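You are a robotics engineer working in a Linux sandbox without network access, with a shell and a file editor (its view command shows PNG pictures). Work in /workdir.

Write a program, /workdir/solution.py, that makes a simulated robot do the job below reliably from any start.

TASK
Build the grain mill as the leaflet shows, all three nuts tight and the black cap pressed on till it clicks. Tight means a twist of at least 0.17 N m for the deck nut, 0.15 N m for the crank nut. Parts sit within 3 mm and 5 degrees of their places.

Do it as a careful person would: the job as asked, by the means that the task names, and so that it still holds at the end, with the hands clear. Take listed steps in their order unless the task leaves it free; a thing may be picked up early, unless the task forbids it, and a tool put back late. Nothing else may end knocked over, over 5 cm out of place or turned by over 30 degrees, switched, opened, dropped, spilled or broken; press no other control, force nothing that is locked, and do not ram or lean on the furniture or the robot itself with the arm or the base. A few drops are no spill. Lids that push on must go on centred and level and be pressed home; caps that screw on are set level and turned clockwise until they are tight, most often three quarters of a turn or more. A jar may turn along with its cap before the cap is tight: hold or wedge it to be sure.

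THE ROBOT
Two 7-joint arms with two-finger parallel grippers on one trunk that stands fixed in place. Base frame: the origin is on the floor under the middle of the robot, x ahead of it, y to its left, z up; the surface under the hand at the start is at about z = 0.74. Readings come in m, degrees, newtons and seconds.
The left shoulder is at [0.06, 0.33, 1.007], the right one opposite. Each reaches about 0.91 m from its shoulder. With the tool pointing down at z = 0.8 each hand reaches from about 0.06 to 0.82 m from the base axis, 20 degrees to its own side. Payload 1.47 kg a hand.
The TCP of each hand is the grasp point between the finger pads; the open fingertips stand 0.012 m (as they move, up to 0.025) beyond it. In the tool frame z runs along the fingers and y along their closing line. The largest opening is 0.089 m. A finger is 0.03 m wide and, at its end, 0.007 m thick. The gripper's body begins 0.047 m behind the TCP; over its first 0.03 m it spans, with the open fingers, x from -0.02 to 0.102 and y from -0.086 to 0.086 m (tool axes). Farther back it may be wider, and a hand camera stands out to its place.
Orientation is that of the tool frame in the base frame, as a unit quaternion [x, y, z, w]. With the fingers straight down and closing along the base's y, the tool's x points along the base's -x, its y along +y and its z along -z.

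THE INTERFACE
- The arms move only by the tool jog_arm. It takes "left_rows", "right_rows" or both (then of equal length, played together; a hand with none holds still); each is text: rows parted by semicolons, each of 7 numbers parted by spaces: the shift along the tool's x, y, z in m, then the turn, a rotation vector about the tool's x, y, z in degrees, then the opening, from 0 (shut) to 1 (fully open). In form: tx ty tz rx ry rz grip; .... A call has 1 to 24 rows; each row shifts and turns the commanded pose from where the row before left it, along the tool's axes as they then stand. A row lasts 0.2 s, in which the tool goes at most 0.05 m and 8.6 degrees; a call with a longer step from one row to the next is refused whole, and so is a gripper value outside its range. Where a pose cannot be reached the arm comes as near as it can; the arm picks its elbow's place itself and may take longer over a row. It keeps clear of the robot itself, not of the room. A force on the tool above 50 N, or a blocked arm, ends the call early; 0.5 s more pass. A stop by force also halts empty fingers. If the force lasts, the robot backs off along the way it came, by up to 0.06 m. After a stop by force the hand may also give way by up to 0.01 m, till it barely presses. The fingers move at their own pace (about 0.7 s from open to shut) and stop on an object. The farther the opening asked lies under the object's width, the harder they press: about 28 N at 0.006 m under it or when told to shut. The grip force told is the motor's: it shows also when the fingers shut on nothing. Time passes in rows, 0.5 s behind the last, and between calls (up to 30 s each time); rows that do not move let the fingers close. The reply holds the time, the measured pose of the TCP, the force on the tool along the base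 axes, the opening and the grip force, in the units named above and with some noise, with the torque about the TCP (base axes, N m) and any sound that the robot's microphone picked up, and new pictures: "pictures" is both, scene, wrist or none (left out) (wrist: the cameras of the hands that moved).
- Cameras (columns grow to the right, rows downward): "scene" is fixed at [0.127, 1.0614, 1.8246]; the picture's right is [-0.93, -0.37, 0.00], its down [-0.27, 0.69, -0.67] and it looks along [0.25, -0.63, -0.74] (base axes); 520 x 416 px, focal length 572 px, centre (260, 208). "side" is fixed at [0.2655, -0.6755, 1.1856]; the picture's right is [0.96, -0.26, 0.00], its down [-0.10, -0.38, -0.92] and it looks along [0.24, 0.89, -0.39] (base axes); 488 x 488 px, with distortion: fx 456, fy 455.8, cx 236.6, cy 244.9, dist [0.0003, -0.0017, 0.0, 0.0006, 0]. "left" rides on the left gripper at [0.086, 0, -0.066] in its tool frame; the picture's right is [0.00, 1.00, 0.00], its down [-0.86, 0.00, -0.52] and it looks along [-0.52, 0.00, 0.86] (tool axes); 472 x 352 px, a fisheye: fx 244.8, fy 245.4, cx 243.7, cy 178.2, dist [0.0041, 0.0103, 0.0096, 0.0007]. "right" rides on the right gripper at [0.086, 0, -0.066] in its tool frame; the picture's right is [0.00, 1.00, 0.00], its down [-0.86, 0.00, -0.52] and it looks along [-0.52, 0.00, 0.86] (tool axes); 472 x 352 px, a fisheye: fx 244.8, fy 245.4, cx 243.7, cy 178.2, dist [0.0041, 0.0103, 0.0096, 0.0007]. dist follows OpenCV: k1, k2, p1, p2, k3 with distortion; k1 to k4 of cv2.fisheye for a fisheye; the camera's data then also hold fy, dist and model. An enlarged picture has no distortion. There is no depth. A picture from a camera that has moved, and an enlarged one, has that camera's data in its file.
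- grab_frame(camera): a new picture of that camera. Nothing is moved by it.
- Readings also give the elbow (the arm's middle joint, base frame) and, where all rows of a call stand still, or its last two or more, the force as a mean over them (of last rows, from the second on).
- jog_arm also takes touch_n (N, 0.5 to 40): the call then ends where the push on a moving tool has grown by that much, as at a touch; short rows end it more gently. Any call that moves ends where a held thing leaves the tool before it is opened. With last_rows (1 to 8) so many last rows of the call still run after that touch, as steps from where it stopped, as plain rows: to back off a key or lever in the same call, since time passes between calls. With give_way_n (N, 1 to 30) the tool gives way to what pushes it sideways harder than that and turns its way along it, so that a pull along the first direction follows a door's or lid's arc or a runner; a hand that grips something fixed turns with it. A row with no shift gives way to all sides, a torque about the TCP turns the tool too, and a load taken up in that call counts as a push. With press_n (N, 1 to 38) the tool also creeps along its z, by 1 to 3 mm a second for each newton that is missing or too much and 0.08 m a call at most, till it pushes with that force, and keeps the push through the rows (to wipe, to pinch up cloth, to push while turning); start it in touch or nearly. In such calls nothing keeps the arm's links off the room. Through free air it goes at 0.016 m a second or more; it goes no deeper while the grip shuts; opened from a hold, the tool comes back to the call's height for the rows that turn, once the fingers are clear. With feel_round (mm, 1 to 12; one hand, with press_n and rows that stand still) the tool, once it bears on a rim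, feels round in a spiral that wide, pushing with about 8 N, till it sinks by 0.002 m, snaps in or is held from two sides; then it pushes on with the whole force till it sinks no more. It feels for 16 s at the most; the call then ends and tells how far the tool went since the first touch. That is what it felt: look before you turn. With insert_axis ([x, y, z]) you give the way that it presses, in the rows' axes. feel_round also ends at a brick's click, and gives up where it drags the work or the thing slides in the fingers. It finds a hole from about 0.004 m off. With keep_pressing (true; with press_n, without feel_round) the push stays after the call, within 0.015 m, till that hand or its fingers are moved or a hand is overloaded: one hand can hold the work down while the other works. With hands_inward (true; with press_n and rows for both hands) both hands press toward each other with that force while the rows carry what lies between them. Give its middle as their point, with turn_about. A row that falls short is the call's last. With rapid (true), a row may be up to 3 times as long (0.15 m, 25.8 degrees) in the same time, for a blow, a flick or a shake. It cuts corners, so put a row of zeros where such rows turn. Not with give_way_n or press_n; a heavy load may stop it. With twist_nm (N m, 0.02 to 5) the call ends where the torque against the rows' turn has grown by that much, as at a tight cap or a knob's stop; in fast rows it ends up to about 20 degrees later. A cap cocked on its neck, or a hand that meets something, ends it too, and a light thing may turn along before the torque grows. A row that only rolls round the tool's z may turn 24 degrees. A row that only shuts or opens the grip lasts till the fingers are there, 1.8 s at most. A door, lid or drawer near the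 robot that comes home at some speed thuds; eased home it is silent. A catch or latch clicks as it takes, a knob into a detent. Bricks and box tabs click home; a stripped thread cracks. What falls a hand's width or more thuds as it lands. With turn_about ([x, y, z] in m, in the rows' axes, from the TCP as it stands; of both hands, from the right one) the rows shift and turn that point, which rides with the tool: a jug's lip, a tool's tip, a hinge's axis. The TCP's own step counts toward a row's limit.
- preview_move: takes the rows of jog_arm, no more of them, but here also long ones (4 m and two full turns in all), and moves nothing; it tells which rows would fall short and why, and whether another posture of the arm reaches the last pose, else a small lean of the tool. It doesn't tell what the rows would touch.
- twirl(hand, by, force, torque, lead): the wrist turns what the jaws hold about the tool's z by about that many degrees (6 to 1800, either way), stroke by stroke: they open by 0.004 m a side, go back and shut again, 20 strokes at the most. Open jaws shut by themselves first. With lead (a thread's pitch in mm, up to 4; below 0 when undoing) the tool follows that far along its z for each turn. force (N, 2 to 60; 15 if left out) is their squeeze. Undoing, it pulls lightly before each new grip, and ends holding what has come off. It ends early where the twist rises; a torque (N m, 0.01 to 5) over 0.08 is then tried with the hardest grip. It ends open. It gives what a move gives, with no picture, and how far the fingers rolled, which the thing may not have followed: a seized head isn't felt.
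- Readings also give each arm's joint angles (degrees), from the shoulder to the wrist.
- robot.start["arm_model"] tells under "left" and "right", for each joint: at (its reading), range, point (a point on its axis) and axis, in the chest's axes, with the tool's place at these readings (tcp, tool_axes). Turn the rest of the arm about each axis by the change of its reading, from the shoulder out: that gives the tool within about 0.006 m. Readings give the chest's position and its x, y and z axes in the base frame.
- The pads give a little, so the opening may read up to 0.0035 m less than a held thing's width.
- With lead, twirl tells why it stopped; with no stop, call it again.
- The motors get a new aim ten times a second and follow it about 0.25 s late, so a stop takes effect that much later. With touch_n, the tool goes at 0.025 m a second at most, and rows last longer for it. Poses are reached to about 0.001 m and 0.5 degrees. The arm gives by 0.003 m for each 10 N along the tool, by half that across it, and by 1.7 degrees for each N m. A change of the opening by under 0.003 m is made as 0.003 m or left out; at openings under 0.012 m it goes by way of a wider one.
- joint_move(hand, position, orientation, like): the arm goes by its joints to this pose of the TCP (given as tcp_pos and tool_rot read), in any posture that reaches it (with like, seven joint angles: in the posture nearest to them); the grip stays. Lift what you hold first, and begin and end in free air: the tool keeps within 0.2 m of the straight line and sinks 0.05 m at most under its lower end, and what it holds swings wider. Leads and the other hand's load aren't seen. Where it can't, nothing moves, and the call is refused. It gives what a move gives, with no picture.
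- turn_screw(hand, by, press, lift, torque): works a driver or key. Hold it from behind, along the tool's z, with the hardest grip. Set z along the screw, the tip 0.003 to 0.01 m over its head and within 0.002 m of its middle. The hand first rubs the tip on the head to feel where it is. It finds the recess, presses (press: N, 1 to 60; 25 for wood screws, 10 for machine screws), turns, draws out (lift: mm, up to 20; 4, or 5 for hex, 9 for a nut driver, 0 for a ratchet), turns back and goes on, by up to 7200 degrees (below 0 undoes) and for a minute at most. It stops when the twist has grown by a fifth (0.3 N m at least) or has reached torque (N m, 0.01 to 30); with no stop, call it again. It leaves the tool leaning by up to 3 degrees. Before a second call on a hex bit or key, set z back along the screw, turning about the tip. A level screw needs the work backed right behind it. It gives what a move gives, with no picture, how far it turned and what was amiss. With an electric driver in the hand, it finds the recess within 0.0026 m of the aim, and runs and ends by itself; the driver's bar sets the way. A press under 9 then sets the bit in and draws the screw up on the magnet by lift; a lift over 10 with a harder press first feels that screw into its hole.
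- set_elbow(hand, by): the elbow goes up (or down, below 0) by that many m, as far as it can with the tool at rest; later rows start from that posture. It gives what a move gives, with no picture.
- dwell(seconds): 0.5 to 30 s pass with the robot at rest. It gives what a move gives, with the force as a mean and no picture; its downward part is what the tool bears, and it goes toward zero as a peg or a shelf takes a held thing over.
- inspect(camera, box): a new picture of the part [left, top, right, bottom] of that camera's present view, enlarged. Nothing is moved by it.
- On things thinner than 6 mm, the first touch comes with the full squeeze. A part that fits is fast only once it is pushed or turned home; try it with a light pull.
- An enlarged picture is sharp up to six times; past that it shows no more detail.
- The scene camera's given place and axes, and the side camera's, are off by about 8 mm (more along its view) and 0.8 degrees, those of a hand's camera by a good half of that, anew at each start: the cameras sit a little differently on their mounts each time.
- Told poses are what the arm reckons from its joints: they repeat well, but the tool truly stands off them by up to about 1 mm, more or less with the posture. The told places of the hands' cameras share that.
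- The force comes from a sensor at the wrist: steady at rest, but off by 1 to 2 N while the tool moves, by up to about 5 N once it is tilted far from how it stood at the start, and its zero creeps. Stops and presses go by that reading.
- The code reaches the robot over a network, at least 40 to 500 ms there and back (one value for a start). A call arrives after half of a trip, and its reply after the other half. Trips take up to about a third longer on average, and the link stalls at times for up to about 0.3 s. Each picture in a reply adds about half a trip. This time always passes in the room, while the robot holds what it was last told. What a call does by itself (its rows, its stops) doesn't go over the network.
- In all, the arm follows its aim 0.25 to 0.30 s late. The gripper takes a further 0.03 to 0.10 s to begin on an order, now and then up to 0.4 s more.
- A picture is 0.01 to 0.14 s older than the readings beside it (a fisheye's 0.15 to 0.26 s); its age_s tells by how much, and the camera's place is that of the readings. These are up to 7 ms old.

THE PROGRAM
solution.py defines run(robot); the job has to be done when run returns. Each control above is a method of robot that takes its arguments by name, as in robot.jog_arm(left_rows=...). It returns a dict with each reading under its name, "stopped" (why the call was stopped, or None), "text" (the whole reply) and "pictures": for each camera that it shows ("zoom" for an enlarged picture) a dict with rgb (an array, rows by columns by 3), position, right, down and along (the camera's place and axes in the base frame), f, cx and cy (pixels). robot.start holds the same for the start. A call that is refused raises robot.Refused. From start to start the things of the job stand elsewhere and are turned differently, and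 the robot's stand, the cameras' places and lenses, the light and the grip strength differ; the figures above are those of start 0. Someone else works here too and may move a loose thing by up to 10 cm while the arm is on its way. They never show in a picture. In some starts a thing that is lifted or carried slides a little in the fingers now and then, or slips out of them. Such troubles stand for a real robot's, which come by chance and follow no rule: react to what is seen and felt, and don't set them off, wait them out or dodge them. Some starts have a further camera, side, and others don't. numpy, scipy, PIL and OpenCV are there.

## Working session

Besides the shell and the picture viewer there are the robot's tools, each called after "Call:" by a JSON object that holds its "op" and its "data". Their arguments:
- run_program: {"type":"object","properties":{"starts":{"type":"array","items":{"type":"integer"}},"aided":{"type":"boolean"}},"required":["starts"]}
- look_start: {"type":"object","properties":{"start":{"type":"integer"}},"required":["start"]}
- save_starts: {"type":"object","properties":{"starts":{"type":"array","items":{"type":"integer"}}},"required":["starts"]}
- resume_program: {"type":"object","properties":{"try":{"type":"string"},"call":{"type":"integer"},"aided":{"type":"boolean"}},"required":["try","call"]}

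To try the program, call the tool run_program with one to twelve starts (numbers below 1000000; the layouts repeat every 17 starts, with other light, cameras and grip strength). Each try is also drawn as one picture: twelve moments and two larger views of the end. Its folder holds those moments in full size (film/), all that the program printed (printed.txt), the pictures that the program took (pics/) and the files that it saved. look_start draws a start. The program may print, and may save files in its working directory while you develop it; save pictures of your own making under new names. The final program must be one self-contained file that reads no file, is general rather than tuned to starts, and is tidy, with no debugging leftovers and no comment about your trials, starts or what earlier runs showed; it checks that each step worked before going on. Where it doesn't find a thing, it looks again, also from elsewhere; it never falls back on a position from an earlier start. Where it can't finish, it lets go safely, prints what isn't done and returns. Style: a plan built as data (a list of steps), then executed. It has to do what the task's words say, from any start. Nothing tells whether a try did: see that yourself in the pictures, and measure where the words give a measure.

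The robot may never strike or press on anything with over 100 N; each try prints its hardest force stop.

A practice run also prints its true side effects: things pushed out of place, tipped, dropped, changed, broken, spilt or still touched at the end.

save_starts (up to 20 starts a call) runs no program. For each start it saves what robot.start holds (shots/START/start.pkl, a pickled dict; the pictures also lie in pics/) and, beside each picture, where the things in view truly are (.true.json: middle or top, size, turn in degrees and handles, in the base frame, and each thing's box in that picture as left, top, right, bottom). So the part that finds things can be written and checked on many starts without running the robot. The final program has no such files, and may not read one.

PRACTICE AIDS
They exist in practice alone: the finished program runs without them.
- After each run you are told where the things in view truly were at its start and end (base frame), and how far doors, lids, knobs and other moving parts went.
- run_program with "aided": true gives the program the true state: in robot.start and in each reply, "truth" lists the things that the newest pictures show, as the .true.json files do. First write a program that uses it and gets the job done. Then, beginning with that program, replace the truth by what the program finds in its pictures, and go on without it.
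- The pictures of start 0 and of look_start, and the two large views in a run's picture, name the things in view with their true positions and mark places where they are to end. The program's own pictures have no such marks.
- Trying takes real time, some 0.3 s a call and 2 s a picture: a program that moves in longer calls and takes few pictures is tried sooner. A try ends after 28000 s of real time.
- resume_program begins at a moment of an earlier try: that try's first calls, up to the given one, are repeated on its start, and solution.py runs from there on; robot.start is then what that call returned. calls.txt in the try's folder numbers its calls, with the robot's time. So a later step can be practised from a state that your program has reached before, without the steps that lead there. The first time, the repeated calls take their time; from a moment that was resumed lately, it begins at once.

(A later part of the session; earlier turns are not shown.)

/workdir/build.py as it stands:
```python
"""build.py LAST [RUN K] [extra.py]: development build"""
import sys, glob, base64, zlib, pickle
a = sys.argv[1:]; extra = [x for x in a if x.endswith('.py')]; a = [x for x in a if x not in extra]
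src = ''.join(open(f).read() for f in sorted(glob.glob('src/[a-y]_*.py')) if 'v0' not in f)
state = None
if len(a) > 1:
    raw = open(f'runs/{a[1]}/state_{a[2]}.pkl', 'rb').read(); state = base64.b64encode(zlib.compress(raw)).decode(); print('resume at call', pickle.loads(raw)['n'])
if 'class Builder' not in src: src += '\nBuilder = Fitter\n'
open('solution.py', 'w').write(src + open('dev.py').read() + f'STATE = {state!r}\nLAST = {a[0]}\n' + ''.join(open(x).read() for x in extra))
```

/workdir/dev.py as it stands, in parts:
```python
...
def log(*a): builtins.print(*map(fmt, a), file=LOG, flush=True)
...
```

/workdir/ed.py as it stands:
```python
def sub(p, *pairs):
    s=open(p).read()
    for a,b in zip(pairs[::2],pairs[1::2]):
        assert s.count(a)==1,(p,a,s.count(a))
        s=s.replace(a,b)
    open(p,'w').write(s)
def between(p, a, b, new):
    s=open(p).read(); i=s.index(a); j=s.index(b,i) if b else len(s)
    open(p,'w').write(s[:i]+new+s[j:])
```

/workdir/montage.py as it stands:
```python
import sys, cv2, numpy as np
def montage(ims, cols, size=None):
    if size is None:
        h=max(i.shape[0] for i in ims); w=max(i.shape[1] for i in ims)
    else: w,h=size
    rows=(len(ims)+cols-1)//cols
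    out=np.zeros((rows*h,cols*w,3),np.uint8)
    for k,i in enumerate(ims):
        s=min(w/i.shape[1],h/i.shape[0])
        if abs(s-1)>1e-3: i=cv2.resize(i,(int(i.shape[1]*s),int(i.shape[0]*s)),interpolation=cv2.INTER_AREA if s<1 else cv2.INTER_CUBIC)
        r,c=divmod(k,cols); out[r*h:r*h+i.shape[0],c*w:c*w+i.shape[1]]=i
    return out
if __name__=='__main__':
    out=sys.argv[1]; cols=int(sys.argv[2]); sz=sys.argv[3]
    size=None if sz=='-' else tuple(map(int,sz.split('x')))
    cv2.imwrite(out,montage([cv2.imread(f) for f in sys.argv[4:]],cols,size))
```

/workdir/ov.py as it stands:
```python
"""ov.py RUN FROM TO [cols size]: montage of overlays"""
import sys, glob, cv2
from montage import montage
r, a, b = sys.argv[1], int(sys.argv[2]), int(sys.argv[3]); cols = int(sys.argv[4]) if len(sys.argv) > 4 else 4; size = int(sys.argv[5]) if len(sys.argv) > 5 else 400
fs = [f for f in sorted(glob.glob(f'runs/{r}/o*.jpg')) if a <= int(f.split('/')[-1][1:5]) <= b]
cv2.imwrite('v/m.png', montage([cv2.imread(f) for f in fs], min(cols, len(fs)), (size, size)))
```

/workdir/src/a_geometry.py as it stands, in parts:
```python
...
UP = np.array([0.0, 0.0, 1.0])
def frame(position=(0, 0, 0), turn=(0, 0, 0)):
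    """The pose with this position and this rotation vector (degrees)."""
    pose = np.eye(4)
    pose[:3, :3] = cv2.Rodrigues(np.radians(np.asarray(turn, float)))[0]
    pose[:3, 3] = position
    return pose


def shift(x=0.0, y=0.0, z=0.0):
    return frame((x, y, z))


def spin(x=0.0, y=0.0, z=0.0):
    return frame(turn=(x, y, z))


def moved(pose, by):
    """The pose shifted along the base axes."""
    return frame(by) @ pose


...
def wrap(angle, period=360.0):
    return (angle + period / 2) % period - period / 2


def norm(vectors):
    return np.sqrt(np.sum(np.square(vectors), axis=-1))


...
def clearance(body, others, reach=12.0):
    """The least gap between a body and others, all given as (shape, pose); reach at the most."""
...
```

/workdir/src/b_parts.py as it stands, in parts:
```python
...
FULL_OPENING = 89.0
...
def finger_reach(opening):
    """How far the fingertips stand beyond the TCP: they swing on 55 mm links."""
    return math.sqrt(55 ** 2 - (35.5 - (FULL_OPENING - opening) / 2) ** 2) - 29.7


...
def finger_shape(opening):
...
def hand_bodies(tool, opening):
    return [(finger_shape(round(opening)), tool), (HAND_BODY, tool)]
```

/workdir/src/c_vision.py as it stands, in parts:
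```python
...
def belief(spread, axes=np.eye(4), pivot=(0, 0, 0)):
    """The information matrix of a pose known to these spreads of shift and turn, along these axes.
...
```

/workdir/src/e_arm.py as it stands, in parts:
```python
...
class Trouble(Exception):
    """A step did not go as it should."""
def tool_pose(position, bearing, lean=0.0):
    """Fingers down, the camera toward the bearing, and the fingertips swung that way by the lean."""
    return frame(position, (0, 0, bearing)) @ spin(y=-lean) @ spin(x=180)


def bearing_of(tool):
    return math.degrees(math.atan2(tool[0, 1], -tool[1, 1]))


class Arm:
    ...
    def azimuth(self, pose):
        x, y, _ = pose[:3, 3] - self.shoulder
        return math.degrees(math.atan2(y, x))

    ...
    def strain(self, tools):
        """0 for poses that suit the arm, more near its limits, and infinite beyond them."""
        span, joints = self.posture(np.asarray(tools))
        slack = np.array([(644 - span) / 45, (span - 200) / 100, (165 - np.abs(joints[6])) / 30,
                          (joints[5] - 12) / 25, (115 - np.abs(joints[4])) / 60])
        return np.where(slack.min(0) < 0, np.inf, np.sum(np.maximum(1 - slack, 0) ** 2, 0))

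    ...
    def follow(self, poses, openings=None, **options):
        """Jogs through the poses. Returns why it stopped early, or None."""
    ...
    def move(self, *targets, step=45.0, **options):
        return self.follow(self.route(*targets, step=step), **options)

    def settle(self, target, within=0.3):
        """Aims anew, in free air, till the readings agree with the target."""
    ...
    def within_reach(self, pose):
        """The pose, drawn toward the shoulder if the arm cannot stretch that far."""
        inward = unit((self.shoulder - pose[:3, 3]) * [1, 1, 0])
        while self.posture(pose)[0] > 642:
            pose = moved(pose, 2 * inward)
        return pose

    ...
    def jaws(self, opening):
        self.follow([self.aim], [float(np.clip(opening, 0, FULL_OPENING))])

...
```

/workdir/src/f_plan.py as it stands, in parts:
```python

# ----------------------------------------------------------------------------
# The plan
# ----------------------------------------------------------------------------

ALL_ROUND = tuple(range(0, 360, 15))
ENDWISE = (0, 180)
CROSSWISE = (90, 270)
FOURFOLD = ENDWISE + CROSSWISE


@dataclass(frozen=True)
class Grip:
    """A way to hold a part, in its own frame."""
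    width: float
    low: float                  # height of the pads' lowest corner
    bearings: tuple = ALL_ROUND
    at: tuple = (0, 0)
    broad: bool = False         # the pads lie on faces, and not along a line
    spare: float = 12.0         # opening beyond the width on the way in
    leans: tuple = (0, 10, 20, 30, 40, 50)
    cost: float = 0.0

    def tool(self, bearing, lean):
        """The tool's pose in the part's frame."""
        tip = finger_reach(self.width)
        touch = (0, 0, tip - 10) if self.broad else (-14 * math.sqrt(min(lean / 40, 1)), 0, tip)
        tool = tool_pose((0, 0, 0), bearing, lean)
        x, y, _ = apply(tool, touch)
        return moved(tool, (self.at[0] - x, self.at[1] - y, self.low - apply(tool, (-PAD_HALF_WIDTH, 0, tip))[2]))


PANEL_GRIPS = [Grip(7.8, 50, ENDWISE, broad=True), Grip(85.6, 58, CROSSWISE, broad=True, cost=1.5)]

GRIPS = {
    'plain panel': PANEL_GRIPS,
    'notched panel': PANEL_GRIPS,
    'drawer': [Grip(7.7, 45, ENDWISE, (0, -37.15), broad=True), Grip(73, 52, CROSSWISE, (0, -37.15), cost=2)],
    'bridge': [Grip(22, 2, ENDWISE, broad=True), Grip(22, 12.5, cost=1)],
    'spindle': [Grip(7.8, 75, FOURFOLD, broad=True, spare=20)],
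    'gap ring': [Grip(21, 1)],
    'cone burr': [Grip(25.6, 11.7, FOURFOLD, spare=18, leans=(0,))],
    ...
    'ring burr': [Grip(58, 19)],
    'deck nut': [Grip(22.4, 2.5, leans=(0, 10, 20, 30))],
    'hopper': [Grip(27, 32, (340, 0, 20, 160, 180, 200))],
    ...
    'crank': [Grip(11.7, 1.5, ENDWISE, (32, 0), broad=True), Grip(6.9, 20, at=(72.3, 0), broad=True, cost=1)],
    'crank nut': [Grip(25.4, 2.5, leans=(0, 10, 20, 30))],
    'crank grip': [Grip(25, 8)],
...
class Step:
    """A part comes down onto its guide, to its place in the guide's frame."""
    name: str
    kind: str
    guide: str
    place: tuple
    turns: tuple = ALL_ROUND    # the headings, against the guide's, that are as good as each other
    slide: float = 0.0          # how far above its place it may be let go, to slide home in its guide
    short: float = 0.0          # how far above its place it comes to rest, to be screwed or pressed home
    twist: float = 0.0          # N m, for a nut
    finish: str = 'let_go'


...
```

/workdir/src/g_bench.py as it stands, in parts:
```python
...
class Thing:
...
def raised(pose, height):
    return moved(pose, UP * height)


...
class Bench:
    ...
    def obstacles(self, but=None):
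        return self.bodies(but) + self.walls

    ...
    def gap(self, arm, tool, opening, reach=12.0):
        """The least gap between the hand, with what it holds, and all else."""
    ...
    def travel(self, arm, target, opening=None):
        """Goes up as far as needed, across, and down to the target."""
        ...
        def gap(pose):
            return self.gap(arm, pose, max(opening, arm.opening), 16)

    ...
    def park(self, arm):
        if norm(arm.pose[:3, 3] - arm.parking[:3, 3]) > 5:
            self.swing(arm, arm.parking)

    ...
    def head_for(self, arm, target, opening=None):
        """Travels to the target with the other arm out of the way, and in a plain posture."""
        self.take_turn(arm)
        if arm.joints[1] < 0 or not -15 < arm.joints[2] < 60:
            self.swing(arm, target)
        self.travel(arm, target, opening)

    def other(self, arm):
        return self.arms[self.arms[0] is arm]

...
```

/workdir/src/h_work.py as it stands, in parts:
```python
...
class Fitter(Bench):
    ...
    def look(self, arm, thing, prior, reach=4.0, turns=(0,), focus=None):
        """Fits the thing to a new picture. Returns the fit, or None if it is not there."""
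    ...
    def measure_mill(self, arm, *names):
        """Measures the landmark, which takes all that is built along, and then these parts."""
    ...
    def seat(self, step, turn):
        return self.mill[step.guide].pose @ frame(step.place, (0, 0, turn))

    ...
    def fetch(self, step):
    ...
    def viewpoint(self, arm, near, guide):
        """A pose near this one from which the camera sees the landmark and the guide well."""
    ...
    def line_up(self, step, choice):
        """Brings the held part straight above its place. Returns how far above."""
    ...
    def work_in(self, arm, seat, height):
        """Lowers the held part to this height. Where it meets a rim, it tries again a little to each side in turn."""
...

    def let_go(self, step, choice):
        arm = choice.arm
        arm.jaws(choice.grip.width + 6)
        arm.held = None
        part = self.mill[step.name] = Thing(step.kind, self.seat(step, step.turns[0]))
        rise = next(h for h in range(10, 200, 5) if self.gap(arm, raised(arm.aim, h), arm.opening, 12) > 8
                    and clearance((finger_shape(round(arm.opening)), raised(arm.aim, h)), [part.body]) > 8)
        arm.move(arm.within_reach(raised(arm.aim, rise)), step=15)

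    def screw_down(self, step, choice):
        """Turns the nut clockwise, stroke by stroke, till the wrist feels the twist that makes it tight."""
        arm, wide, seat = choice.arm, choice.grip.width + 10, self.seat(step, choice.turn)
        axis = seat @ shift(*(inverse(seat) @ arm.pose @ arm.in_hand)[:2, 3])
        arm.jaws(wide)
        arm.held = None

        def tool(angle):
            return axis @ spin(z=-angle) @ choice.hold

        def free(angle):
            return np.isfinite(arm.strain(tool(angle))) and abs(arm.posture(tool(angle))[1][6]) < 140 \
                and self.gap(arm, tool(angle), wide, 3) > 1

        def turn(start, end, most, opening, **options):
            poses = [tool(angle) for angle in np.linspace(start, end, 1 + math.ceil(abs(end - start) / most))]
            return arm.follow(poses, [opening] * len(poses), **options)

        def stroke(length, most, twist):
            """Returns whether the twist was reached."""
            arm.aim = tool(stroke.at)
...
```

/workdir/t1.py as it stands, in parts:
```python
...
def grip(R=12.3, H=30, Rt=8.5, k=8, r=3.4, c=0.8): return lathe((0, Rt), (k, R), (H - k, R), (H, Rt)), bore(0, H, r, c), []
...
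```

```bash
cd /workdir && cut -c1-190 runs/028_start0/log.txt | awk '/stroke/{n++; if(n%6!=1 && prev!~/twist/) {prev=$0; next}} {print; prev=$0}' | head -120
```

```text
STEP 10 front deck nut #457 cpu 1
  choose left w 22.40 lean 0 bearing -30 -> -12 slide 0 0.1s
  #460 look l deck nut sup 0.65 len 270 d [0.1 0.1 0.6 -0.0 -0.0 -0.0]
  #463 look l deck nut sup 0.63 len 242 d [-0.1 -0.4 -0.0 -0.0 -0.0 -0.0]
  #466 settle n 3 was [0.2 -0.1 0.2 0.2 0.1 -0.2] is [-0.8 -0.2 0.2 0.2 0.1 -0.2]
  #468 jaws 12.4 -> 22.8 F [0.3 -0.9 0.2] joints [31, 14, 1, 137, -1, 29, 3] [33, 14, 0, 137, 0, 29, 3]
  #472 look l deck nut* sup 0.63 len 241 d [-0.9 0.3 -0.1 -0.0 0.0 -0.0]
  #475 look l deck sup 0.74 len 475 d [-0.1 -0.4 0.1 0.1 0.0 -0.1]
  #478 look l deck nut* sup 0.63 len 241 d [-0.1 0.0 -0.1 0.1 0.2 -0.0]
  #481 settle n 3 was [0.3 -0.1 -0.4 0.2 0.4 0.3] is [0.2 0.2 0.1 0.2 0.4 0.3]
  #482 lower to 6.40 at [-0.3 -0.6 6.7] F [0.4 -2.1 -0.5] False
  #483 jaws 32.4 -> 32.6 F [0.2 -0.9 0.1] joints [20, 16, -6, 112, 2, 52, 1] [15, 15, 0, 112, 0, 52, 2]
  #486 settle n 3 was [0.5 0.2 1.4 0.0 0.1 0.1] is [-0.2 0.3 0.2 -0.3 -0.3 -0.1]
  #489 stroke 8 b -113 F [2.4 -0.6 -0.2] T [24.0 -7.0 1.0] w 22.10 j7 -96.10
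   #497 jog_arm stopped in row 5 (left hand): the torque grew by the amount asked; the commanded pose is now the measured one
  #501 stroke 24 b -41 F [-0.1 -1.3 0.2] T [15.0 -1.0 0.0] w 22.10 j7 -26.90
   #509 jog_arm stopped in row 5 (left hand): the torque grew by the amount asked; the commanded pose is now the measured one
  #513 stroke 24 b -41 F [0.5 -0.8 0.4] T [3.0 16.0 -1.0] w 22.80 j7 -26.00
   #525 jog_arm stopped in row 6 (left hand): the torque grew by the amount asked; the commanded pose is now the measured one
  #525 stroke 8 b -38 F [0.8 -1.1 0.3] T [21.0 3.0 -5.0] w 22.10 j7 -22.50
   #527 jog_arm stopped in row 7 (left hand): the torque grew by the amount asked; the commanded pose is now the measured one
  #528 jaws 28.4 -> 28.6 F [0.1 -1.0 0.7] joints [16, 16, -2, 114, 1, 50, 26] [15, 16, 0, 114, 1, 50, 27]
  #532 look l deck sup 0.73 len 616 d [-0.1 0.4 -0.0 0.0 0.0 0.0]
  #533 look l deck nut sup 0.65 len 257 d [0.5 -1.1 0.1 0.2 -0.1 0.1]
STEP 11 back deck nut #533 cpu 3
  choose left w 22.40 lean 30 bearing 45 -> 48 slide 0 0.3s
  #535 crept [0.2 -0.1 0.5]
  #536 look l deck nut sup 0.66 len 240 d [-0.2 -0.5 -0.4 -0.0 0.0 -2.0]
  #538 crept [0.1 0.1 0.4]
  #539 look l deck nut sup 0.66 len 256 d [-0.1 -0.1 0.3 0.0 -0.0 -0.5]
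  #542 settle n 3 was [0.3 -0.3 -0.4 0.1 -0.2 0.2] is [0.2 -0.3 -0.1 0.1 -0.1 -0.2]
  #544 jaws 12.4 -> 22.8 F [-0.3 -0.4 0.4] joints [28, 19, 0, 132, -61, 32, 122] [27, 19, 0, 132, -61, 33, 123]
  #548 look l deck nut* sup 0.67 len 256 d [0.2 -0.2 0.5 -0.1 -0.2 0.1]
  #551 look l deck sup 0.69 len 418 d [0.3 -1.0 0.4 -0.0 0.3 0.3]
  #554 look l deck nut* sup 0.66 len 259 d [0.0 0.1 0.1 -0.0 0.1 -0.0]
  #557 settle n 3 was [-0.2 0.1 0.1 0.4 -0.1 -0.3] is [0.5 0.4 0.7 -0.3 0.2 0.2]
  #558 lower to 6.40 at [-0.4 -0.9 4.9] F [-0.2 -1.8 -0.8] False
  #559 jaws 32.4 -> 32.6 F [-0.1 -0.7 0.7] joints [28, 34, 2, 88, -37, 56, 98] [29, 34, 0, 88, -36, 56, 97]
  #562 settle n 3 was [0.3 0.5 -0.6 0.2 -0.2 -0.2] is [0.2 -0.3 -0.1 0.1 -0.2 0.3]
  #573 stroke 6 b 48 F [-1.2 0.7 1.1] T [0.0 5.0 1.0] w 22.10 j7 97.60
  #585 stroke 6 b 48 F [-4.3 0.4 2.2] T [7.0 -7.0 -2.0] w 22.10 j7 96.30
  #597 stroke 6 b 48 F [-3.6 -0.3 2.2] T [19.0 20.0 4.0] w 22.10 j7 95.10
   #601 jog_arm stopped in row 6 (left hand): the torque grew by the amount asked; the commanded pose is now the measured one
  #609 stroke 6 b 48 F [-2.2 1.2 1.7] T [5.0 -3.0 -5.0] w 22.10 j7 93.60
  #621 stroke 6 b 48 F [-1.0 3.4 1.8] T [6.0 -9.0 -3.0] w 22.10 j7 92.70
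   #631 jog_arm stopped in row 6 (left hand): the torque grew by the amount asked; the commanded pose is now the measured one
  #633 stroke 15 b 48 F [1.0 1.0 2.6] T [6.0 -11.0 0.0] w 22.10 j7 91.40
  #645 stroke 6 b 48 F [1.6 1.0 2.1] T [9.0 4.0 3.0] w 22.10 j7 90.20
  #657 stroke 6 b 48 F [-2.5 0.8 2.0] T [10.0 -5.0 2.0] w 22.10 j7 89.70
   #665 jog_arm stopped in row 3 (left hand): the held thing left the tool; the commanded pose is now the measured one
  #669 stroke 15 b 48 F [-0.4 -1.2 2.4] T [-2.0 -2.0 -6.0] w 0.00 j7 88.70
   #671 jog_arm stopped in row 4 (left hand): the torque grew by the amount asked; the commanded pose is now the measured one
   #677 jog_arm stopped in row 3 (left hand): the torque grew by the amount asked; the commanded pose is now the measured one
  #681 stroke 15 b 48 F [-1.2 -0.9 2.7] T [2.0 4.0 -1.0] w 0.00 j7 88.40
   #685 jog_arm stopped in row 3 (left hand): the torque grew by the amount asked; the commanded pose is now the measured one
   #693 jog_arm stopped in row 4 (left hand): the torque grew by the amount asked; the commanded pose is now the measured one
  #693 stroke 6 b 83 F [-0.5 -1.0 1.4] T [1.0 -6.0 -5.0] w 0.00 j7 110.70
   #705 jog_arm stopped in row 3 (left hand): the torque grew by the amount asked; the commanded pose is now the measured one
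  #705 stroke 6 b 85 F [-0.3 -0.8 1.7] T [-5.0 -3.0 -5.0] w 0.00 j7 110.80
  #717 stroke 6 b 49 F [0.2 -2.3 1.7] T [5.0 -4.0 -1.0] w 0.00 j7 86.30
   #723 jog_arm stopped in row 3 (left hand): the torque grew by the amount asked; the commanded pose is now the measured one
  #729 stroke 6 b 48 F [-0.4 -1.2 1.4] T [2.0 0.0 -3.0] w 0.00 j7 84.20
   #731 jog_arm stopped in row 4 (left hand): the torque grew by the amount asked; the commanded pose is now the measured one
   #739 jog_arm stopped in row 3 (left hand): the torque grew by the amount asked; the commanded pose is now the measured one
  #741 stroke 15 b 48 F [0.4 -1.3 1.5] T [1.0 4.0 -1.0] w 0.00 j7 83.50
   #745 jog_arm stopped in row 3 (left hand): the torque grew by the amount asked; the commanded pose is now the measured one
   #751 jog_arm stopped in row 3 (left hand): the torque grew by the amount asked; the commanded pose is now the measured one
  #753 stroke 15 b 48 F [0.6 -2.6 1.8] T [2.0 -2.0 0.0] w 0.00 j7 83.80
   #757 jog_arm stopped in row 4 (left hand): the torque grew by the amount asked; the commanded pose is now the measured one
   #763 jog_arm stopped in row 3 (left hand): the torque grew by the amount asked; the commanded pose is now the measured one
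  #765 stroke 15 b 48 F [1.4 -3.3 2.2] T [2.0 -5.0 1.0] w 0.00 j7 84.30
   #771 jog_arm stopped in row 4 (left hand): the torque grew by the amount asked; the commanded pose is now the measured one
   #777 jog_arm stopped in row 3 (left hand): the torque grew by the amount asked; the commanded pose is now the measured one
  #777 stroke 6 b 87 F [-0.3 -1.6 1.7] T [6.0 -5.0 -2.0] w 0.00 j7 110.30
   #783 jog_arm stopped in row 3 (left hand): the torque grew by the amount asked; the commanded pose is now the measured one
   #789 jog_arm stopped in row 3 (left hand): the torque grew by the amount asked; the commanded pose is now the measured one
  #789 stroke 6 b 85 F [-0.4 -1.3 1.2] T [5.0 -4.0 -6.0] w 0.00 j7 108.60
   #795 jog_arm stopped in row 4 (left hand): the torque grew by the amount asked; the commanded pose is now the measured one
   #801 jog_arm stopped in row 4 (left hand): the torque grew by the amount asked; the commanded pose is now the measured one
  #801 stroke 6 b 82 F [-0.6 -1.0 1.5] T [0.0 -7.0 -7.0] w 0.00 j7 106.90
   #807 jog_arm stopped in row 4 (left hand): the torque grew by the amount asked; the commanded pose is now the measured one
  #813 stroke 6 b 48 F [-0.5 -0.7 0.8] T [3.0 0.0 -2.0] w 0.00 j7 83.60
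   #815 jog_arm stopped in row 3 (left hand): the torque grew by the amount asked; the commanded pose is now the measured one
   #821 jog_arm stopped in row 3 (left hand): the torque grew by the amount asked; the commanded pose is now the measured one
  #825 stroke 15 b 48 F [-0.7 -0.7 0.3] T [7.0 -7.0 -3.0] w 0.00 j7 83.50
   #827 jog_arm stopped in row 2 (left hand): the torque grew by the amount asked; the commanded pose is now the measured one
   #833 jog_arm stopped in row 3 (left hand): the torque grew by the amount asked; the commanded pose is now the measured one
  #837 stroke 15 b 48 F [-0.9 -0.1 0.6] T [-2.0 -8.0 -8.0] w 0.00 j7 83.80
   #839 jog_arm stopped in row 3 (left hand): the torque grew by the amount asked; the commanded pose is now the measured one
   #845 jog_arm stopped in row 3 (left hand): the torque grew by the amount asked; the commanded pose is now the measured one
  #849 stroke 15 b 48 F [-0.7 -0.6 0.4] T [3.0 -7.0 -4.0] w 0.00 j7 82.50
   #851 jog_arm stopped in row 3 (left hand): the torque grew by the amount asked; the commanded pose is now the measured one
   #857 jog_arm stopped in row 3 (left hand): the torque grew by the amount asked; the commanded pose is now the measured one
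  #861 stroke 15 b 48 F [-0.9 -0.7 0.9] T [3.0 -6.0 -4.0] w 0.00 j7 84.10
   #863 jog_arm stopped in row 3 (left hand): the torque grew by the amount asked; the commanded pose is now the measured one
   #869 jog_arm stopped in row 3 (left hand): the torque grew by the amount asked; the commanded pose is now the measured one
   #872 jog_arm left hand out of reach, approached as far as the arm can: row 3 (row 3: the arm is stretched; short by 0.001 m and 8.0 degrees)
       ~~~~~~^^^^^^^^^^^^^^^^^^^^^^^^^^^
  File "solution.py", line 1445, in stroke
    reached = turn(first, min(first + length, last), most, 0, twist_nm=twist)
  File "solution.py", line 1439, in turn
    return arm.follow(poses, [opening] * len(poses), **options)
           ~~~~~~~~~~^^^^^^^^^^^^^^^^^^^^^^^^^^^^^^^^^^^^^^^^^^
  File "solution.py", line 1498, in g
    r = f(self, *a, **k)
  File "solution.py", line 798, in follow
    reply = self.robot.jog_arm(**{f'{self.side}_rows': self.rows(poses[part], openings[part])}, **options)
  File "solution.py", line 1488, in call
    r = getattr(self._r, name)(**k); self.n += 1; self.last = r
           ~~~~~~~~~~~~^^
Refused: row 1 steps farther than a row can; nothing moved
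```

```bash
cd /workdir && python - <<'EOF'
from ed import *
sub('src/f_plan.py', "finish: str = 'let_go'", "finish: str = ''",
"Grip(22.4, 2.5, leans=(0, 10, 20, 30))","Grip(22.4, 2.5)","Grip(25.4, 2.5, leans=(0, 10, 20, 30))","Grip(25.4, 2.5)")
between('src/h_work.py', "    def let_go(", None, '''    def let_go(self, step, choice):
        arm = choice.arm
        arm.jaws(choice.grip.width + 6)
        arm.held = None
        part = self.mill[step.name] = Thing(step.kind, self.seat(step, step.turns[0]) @ shift(z=step.short))
        self.rise(arm, part)

    def rise(self, arm, part):
        """Lifts the open hand clear of the part."""
        height = next(h for h in range(10, 200, 5) if self.gap(arm, raised(arm.aim, h), arm.opening, 12) > 8
                      and clearance((finger_shape(round(arm.opening)), raised(arm.aim, h)), [part.body]) > 8)
        arm.move(arm.within_reach(raised(arm.aim, height)), step=15)

    def check(self, step, arm):
        """Looks whether the part sits in its place."""
        part = self.mill[step.name]
        self.travel(arm, self.viewpoint(arm, arm.within_reach(raised(arm.pose, 20)), part), FULL_OPENING)
        self.measure_mill(arm)
        self.look(arm, part, belief((0.5, 0.5, 1, 0.5, 0.5, 2)), 1)

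    def fit_part(self, step):
        choice = self.fetch(step)
        self.line_up(step, choice)
        self.work_in(choice.arm, self.seat(step, choice.turn), choice.slide + step.short)
        self.let_go(step, choice)
        self.check(step, choice.arm)
        if step.finish:
            getattr(self, step.finish)(step)
''')
open('src/i_finish.py','w').write('''

# ----------------------------------------------------------------------------
# Tightening the nuts and pressing the cap home
# ----------------------------------------------------------------------------

CRANK_LENGTH = 72.3


class Wrench:
    """A hand round an upright nut. It turns about the nut through the widest range of bearings that is free."""

    def __init__(self, bench, arm, nut, lean):
        self.arm, self.lean, self.grip, self.centre = arm, lean, GRIPS[nut.kind][0], nut.pose[:3, 3]
        self.wide, self.fast = self.grip.width + 10, 8 if lean else 23
        bearings = arm.azimuth(nut.pose) + np.arange(-140, 141, 10)
        others = bench.obstacles(but=nut)

        def free(bearing):
            tool = self.tool(bearing)
            return np.isfinite(arm.strain(tool)) and all(clearance(body, others, 3) > 1 for body in hand_bodies(tool, self.wide))

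        self.bearings = max((list(run) for is_free, run in itertools.groupby(bearings, free) if is_free), key=len, default=[0])
        self.last, self.first = self.bearings[0], self.bearings[-1]
        self.middle, self.span = (self.first + self.last) / 2, self.first - self.last

    def tool(self, bearing):
        return moved(self.grip.tool(bearing, self.lean), self.centre)

    @property
    def bearing(self):
        return self.middle + wrap(bearing_of(self.arm.aim) - self.middle)

    def turn(self, to, most, opening, **options):
        """Sets the jaws, then turns to this bearing by so many degrees a row at the most."""
        poses = [self.tool(bearing) for bearing in np.linspace(self.bearing, to, 1 + math.ceil(abs(to - self.bearing) / most))]
        return self.arm.follow(poses, [opening] * len(poses), **options)

    def stroke(self, length, most, twist):
        """Takes a new grip and turns clockwise. Returns whether the twist was reached."""
        self.turn(self.first, self.fast, self.wide)
        reason = self.turn(max(self.first - length, self.last), most, 0, twist_nm=twist)
        if abs(self.arm.width - self.grip.width) > 4:
            raise Trouble('the nut is not between the fingers')
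        return reason is not None and 'torque' in reason


class Builder(Fitter):

    def set_wrench(self, name, height):
        """Puts the hand that suits best round this nut, with the nut's underside thought at this height."""
        nut = self.mill[name]
        centre = Thing(nut.kind, moved(nut.pose, UP * (height - nut.pose[2, 3])))
        del self.mill[name]
        wrenches = [Wrench(self, arm, centre, lean) for arm in self.arms for lean in (0, 10, 20, 30)]
        self.mill[name] = nut
        wrench = max(wrenches, key=lambda w: min(w.span, 130) / (1 + w.lean / 10) - norm(w.arm.pose[:3, 3] - w.centre) / 50)
        if wrench.span < 40:
            raise Trouble(f'no hand can turn the {name}')
        arm = wrench.arm
        self.head_for(arm, raised(wrench.tool(wrench.middle), 25), wrench.wide + 10)
        self.measure_mill(arm, name)
        wrench.centre = np.array([*nut.pose[:2, 3], height])
        arm.settle(raised(wrench.tool(wrench.middle), 25))
        if arm.move(raised(arm.aim, -25), step=6, touch_n=5):
            raise Trouble(f'the fingers met something on their way to the {name}')
        return wrench

    def bar_crank(self, wrench):
        """Puts the shut fingers of the other hand in the way of the crank's pin, so that the spindle cannot turn along."""
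        helper, hub = self.other(wrench.arm), frame(self.mill['crank'].pose[:3, 3])
        others = self.obstacles() + [body for bearing in wrench.bearings[::2] for body in hand_bodies(wrench.tool(bearing), wrench.wide)]
        options = []
        for side, skew, lean in itertools.product(range(0, 360, 15), (-40, -20, 0, 20, 40), (60, 75, 90)):
            tool = hub @ spin(z=side) @ tool_pose((CRANK_LENGTH, 0, 32), 180 + skew, lean) @ shift(z=10 - finger_reach(0))
            options.append((max(helper.strain(tool), helper.strain(tool @ shift(z=-110))) + abs(skew) / 60 + (90 - lean) / 60, tool))
        for cost, tool in sorted(options, key=lambda option: option[0]):
            if np.isfinite(cost) and all(clearance(body, others) > 6 for back in (0, 30, 70, 110)
                                         for body in hand_bodies(tool @ shift(z=-back), 0)):
                self.travel(helper, tool @ shift(z=-110), 0)
                if helper.move(tool, step=15, touch_n=6):
                    raise Trouble('the helping hand met something on its way to the crank')
                return
        raise Trouble('no hand can hold the crank')

    def screw_down(self, step):
        """Turns the nut clockwise, stroke by stroke, till the wrist feels the twist that makes it tight."""
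        wrench = self.set_wrench(step.name, self.seat(step, 0)[2, 3])
        arm, helper, nut = wrench.arm, self.other(wrench.arm), self.mill[step.name]
        if step.guide == 'spindle':
            self.bar_crank(wrench)
        tight = any(wrench.stroke(360, wrench.fast, 0.1) and any(wrench.stroke(69, 3, step.twist + spare) for spare in (0.05, 0.02))
                    for _ in range(math.ceil(360 * (step.short + 5) / wrench.span)))
        arm.jaws(wrench.wide)
        if step.guide == 'spindle':
            helper.move(helper.aim @ shift(z=-110), step=15)
            self.park(helper)
        nut.pose = self.seat(step, 0)
        self.rise(arm, nut)
        if not tight:
            raise Trouble(f'the {step.name} does not get tight')
        self.check(step, arm)
''')
EOF
python build.py 15 024_start0 10
```

```text
resume at call 457
```

Call:
{"op": "resume_program", "data": {"try": "024_start0", "call": 457}}

```text
start 0: the program ran to its end; ended at 917 s after 173 calls; force stops 0; side effects: mill hopper is still touched; picture: runs/029_start0/film.png
truly, at the start (base frame, m): mill base middle [0.616, 0.151, 0.798], turned -87.0 degrees; notched side panel middle [0.671, 0.506, 0.783], turned -103.0 degrees; plain back panel middle [0.706, 0.497, 0.783], turned -103.0 degrees; notched side panel middle [0.741, 0.489, 0.783], turned -103.0 degrees; meal drawer middle [0.607, 0.352, 0.776], turned -90.0 degrees; spindle bridge middle [0.431, 0.245, 0.75], turned 53.0 degrees; square spindle middle [0.666, 0.027, 0.806], turned -73.0 degrees; gap ring middle [0.563, -0.106, 0.743], turned 7.0 degrees; cone burr middle [0.431, -0.184, 0.75], turned 45.0 degrees; bearing sleeve middle [0.658, -0.203, 0.765], turned -119.0 degrees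; mill deck middle [0.482, 0.528, 0.754], turned 148.0 degrees; ring burr middle [0.575, 0.008, 0.753], turned 25.0 degrees; copper hopper middle [0.702, -0.088, 0.762], turned -90.0 degrees; mill crank middle [0.558, -0.166, 0.766], turned 24.0 degrees; crank grip middle [0.462, -0.007, 0.755], turned -6.0 degrees; deck nut middle [0.506, 0.171, 0.746], turned -40.0 degrees
truly, at the end (base frame, m): mill base middle [0.616, 0.151, 0.798], turned -87.0 degrees; notched side panel middle [0.615, 0.199, 0.795], turned -177.0 degrees; plain back panel middle [0.664, 0.154, 0.795], turned 92.0 degrees; notched side panel middle [0.619, 0.103, 0.795], turned -177.0 degrees; meal drawer middle [0.602, 0.149, 0.794], turned -87.0 degrees; spindle bridge middle [0.617, 0.151, 0.803], turned -87.0 degrees; square spindle middle [0.617, 0.151, 0.857], turned -86.0 degrees; cone burr middle [0.617, 0.151, 0.834], turned 92.0 degrees; bearing sleeve middle [0.658, -0.203, 0.765], turned -119.0 degrees; mill deck middle [0.616, 0.151, 0.839], turned -87.0 degrees; ring burr middle [0.616, 0.151, 0.84], turned 45.0 degrees; copper hopper middle [0.594, 0.075, 0.936], turned -87.0 degrees; mill crank middle [0.558, -0.166, 0.766], turned 24.0 degrees; crank grip middle [0.462, -0.007, 0.755], turned -6.0 degrees; deck nut middle [0.667, 0.105, 0.851], turned -43.0 degrees; deck nut middle [0.566, 0.196, 0.851], turned -21.0 degrees
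FAILED Trouble('the ring burr is not where it should be')
```

```bash
cd /workdir && cat > lg.sh <<'EOF'
#!/bin/bash
# lg.sh RUN [from-step-regex]: condensed log
sed -n "/${2:-STEP}/,\$p" runs/$1/log.txt | grep -v -e crept | sed 's/; the commanded pose is now the measured one//; s/-0\.0/0/g; s/0\.0\b/0/g; s/ joints .*//' | cut -c1-150 | awk '/ stroke /{n++; if(n%8!=1 && prev!~/stopped/) {prev=$0; next}} {print; prev=$0}'
EOF
chmod +x lg.sh; ./lg.sh 029_start0
```

```text
STEP 10 front deck nut #457 cpu 1
  choose left w 22.40 lean 0 bearing -30 -> -12 slide 0 0.1s
  #460 look l deck nut sup 0.65 len 270 d [0.1 0.1 0.6 0 0 0]
  #463 look l deck nut sup 0.63 len 242 d [-0.1 -0.4 0 0 0 0.1]
  #466 settle n 3 was [0.2 -0.2 0 0.2 0.1 -0.3] is [0 0.2 0 -0.3 -0.1 0.2]
  #468 jaws 12.4 -> 22.8 F [0.1 -0.9 0.5]
  #472 look l deck nut* sup 0.63 len 241 d [-0.5 0 -0.2 -0.1 -0.1 0]
  #475 look l deck sup 0.74 len 475 d [0 -0.1 -0.1 0.1 0 -0.1]
  #478 look l deck nut* sup 0.64 len 240 d [-0.1 0 -0.1 0 0.2 0]
  #481 settle n 3 was [0.3 0.2 -0.1 0 -0.2 0.1] is [0 0 -0.7 0 -0.2 -0.3]
  #482 lower to 6.40 at [-0.6 -0.6 6.8] F [-0.1 -1.8 -0.4] False
  #483 jaws 28.4 -> 28.6 F [0.1 -1.0 0.2]
  #487 look l deck sup 0.75 len 445 d [-0.2 -0.4 -0.1 0.1 0 0]
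  #488 look l deck nut sup 0.62 len 259 d [0.5 -1.0 -0.2 0.3 -0.1 0]
  #491 look l deck sup 0.76 len 354 d [0 -0.1 0.2 0.1 0 0.1]
  #492 look l deck nut sup 0.65 len 241 d [0.6 -0.9 -0.3 0.2 0 0]
  #495 settle n 3 was [-0.4 1.3 0.1 0.2 0.2 0.2] is [-0.3 0.6 -0.3 -0.3 0 -0.3]
  #498 stroke 8 b -114 F [1.5 -1.3 -2.6] T [14.0 -3.0 -4.0] w 22.10 j7 -98.40
  #514 stroke 8 b -115 F [1.3 -1.0 -1.6] T [13.0 -1.0 -2.0] w 22.10 j7 -98.40
   #526 jog_arm stopped in row 7 (left hand): the torque grew by the amount asked
  #526 stroke 8 b -60 F [0.5 -0.6 -0.2] T [11.0 2.0 4.0] w 22.40 j7 -45.40
   #528 jog_arm stopped in row 10 (left hand): the torque grew by the amount asked
  #528 stroke 24 b 13 F [0 -0.7 0.3] T [14.0 4.0 -9.0] w 22.10 j7 26.10
  #529 jaws 32.4 -> 32.0 F [0.4 -0.9 0.4]
  #533 look l deck sup 0.73 len 618 d [0.1 0.1 -0.1 0 0 -0.1]
  #534 look l deck nut sup 0.64 len 256 d [0.6 -1.1 0.2 0.3 -0.1 0.2]
STEP 11 back deck nut #534 cpu 4
  choose left w 22.40 lean 30 bearing 45 -> 48 slide 0 0.3s
  #537 look l deck nut sup 0.66 len 240 d [-0.2 -0.5 -0.3 0 0 -3.9]
  #540 look l deck nut sup 0.65 len 256 d [0 0 0.3 0 0 -0.1]
  #543 settle n 3 was [0 0.7 -0.7 0.3 -0.2 -0.1] is [0 -0.3 -0.5 0 0.3 0.4]
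  #545 jaws 12.4 -> 22.8 F [0.2 -0.6 0.7]
  #549 look l deck nut* sup 0.66 len 256 d [0.8 0.2 0.2 0 -0.1 0.2]
  #552 look l deck sup 0.68 len 421 d [0.4 -0.8 0.4 0 0.3 0.3]
  #555 look l deck nut* sup 0.65 len 259 d [0.1 0.1 0 -0.1 0.1 0]
  #555 settle n 0 was [0 -0.1 0.3 0.1 -0.1 0.1] is [0 -0.1 0.3 0.1 -0.1 0.1]
  #556 lower to 6.40 at [-0.3 -0.7 6.4] F [-1.4 -2.1 0.1] False
  #557 jaws 28.4 -> 28.6 F [0.1 -0.4 0.6]
  #561 look l deck sup 0.69 len 529 d [0.4 0 0.4 0 0.3 -0.2]
  #562 look l deck nut sup 0.63 len 239 d [-0.1 -1.0 -1.0 0.1 -0.1 -0.1]
  #565 look l deck sup 0.67 len 300 d [0.5 -0.4 0.1 0.2 -0.1 -0.1]
  #566 look l deck nut sup 0.65 len 196 d [1.3 -1.5 -0.5 0 0 0]
  #569 settle n 3 was [-0.8 1.9 -0.2 -0.2 0.2 0.3] is [0.2 -0.3 -0.2 0.2 0.3 -0.4]
  #572 stroke 8 b -121 F [-3.5 1.2 0.4] T [11.0 6.0 1.0] w 22.80 j7 -88.50
  #588 stroke 8 b -121 F [-3.2 0 0.5] T [16.0 0 0] w 22.10 j7 -90.70
   #600 jog_arm stopped in row 8 (left hand): the torque grew by the amount asked
  #600 stroke 8 b -105 F [-0.1 -0.1 0.2] T [6.0 6.0 -7.0] w 22.10 j7 -76.50
   #602 jog_arm stopped in row 15 (left hand): the torque grew by the amount asked
  #602 stroke 24 b -8 F [0.5 0.8 -0.1] T [11.0 3.0 -7.0] w 22.10 j7 13.50
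  #603 jaws 32.4 -> 32.0 F [0.1 -0.9 0.3]
  #607 look l deck sup 0.71 len 391 d [2.3 -1.5 1.0 0.3 -0.2 0]
  #608 look l deck nut sup 0.54 len 183 d [1.8 -1.9 -0.8 0.5 1.0 0.1]
STEP 12 hopper #608 cpu 7
  choose right w 27 lean 30 bearing 70 -> 73 slide 0 0.1s
  #614 look r hopper sup 0.56 len 1768 d [0 -0.1 0.4 0.1 -0.1 0.1]
  #617 look r hopper sup 0.58 len 1401 d [-0.2 0 0 0 0 0]
  #620 settle n 3 was [-0.2 -0.2 0.3 -0.5 0 0.1] is [0.1 -0.2 0.4 0.2 0.1 0.2]
  #622 jaws 17.0 -> 26.9 F [-1.3 -0.3 0.8]
  #626 look r hopper* sup 0.57 len 1423 d [-0.2 0 0.1 -0.1 0.1 0.2]
  #629 look r deck sup 0.46 len 456 d [-3.6 -0.1 4.9 0.1 -0.1 -0.4]
  #630 look r ring burr sup 0.26 len 1114 d [-1.9 -1.2 0.1 1.2 -2.6 1.7]
Traceback (most recent call last):
  File "solution.py", line 1614, in run
    bench.fit_part(step)
    ~~~~~~~~~~~~~~^^^^^^
  File "solution.py", line 1436, in fit_part
    self.line_up(step, choice)
    ~~~~~~~~~~~~^^^^^^^^^^^^^^
  File "solution.py", line 1372, in line_up
    self.measure_mill(arm, step.guide)
    ~~~~~~~~~~~~~~~~~^^^^^^^^^^^^^^^^^
  File "solution.py", line 1245, in measure_mill
    raise Trouble(f'the {name} is not where it should be')
<run_path>.Trouble: the ring burr is not where it should be
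```

```bash
cd /workdir && python ov.py 029_start0 530 640 4 380; ls runs/029_start0/o*.jpg | sed 's/.*\///' | tr '\n' ' '
```

```text
o0460_deck_nut.jpg o0463_deck_nut.jpg o0472_deck_nut.jpg o0475_deck.jpg o0478_deck_nut.jpg o0487_deck.jpg o0488_deck_nut.jpg o0491_deck.jpg o0492_deck_nut.jpg o0533_deck.jpg o0534_deck_nut.jpg o0537_deck_nut.jpg o0540_deck_nut.jpg o0549_deck_nut.jpg o0552_deck.jpg o0555_deck_nut.jpg o0561_deck.jpg o0562_deck_nut.jpg o0565_deck.jpg o0566_deck_nut.jpg o0607_deck.jpg o0608_deck_nut.jpg o0614_hopper.jpg o0617_hopper.jpg o0626_hopper.jpg o0629_deck.jpg o0630_ring_burr.jpg 
```

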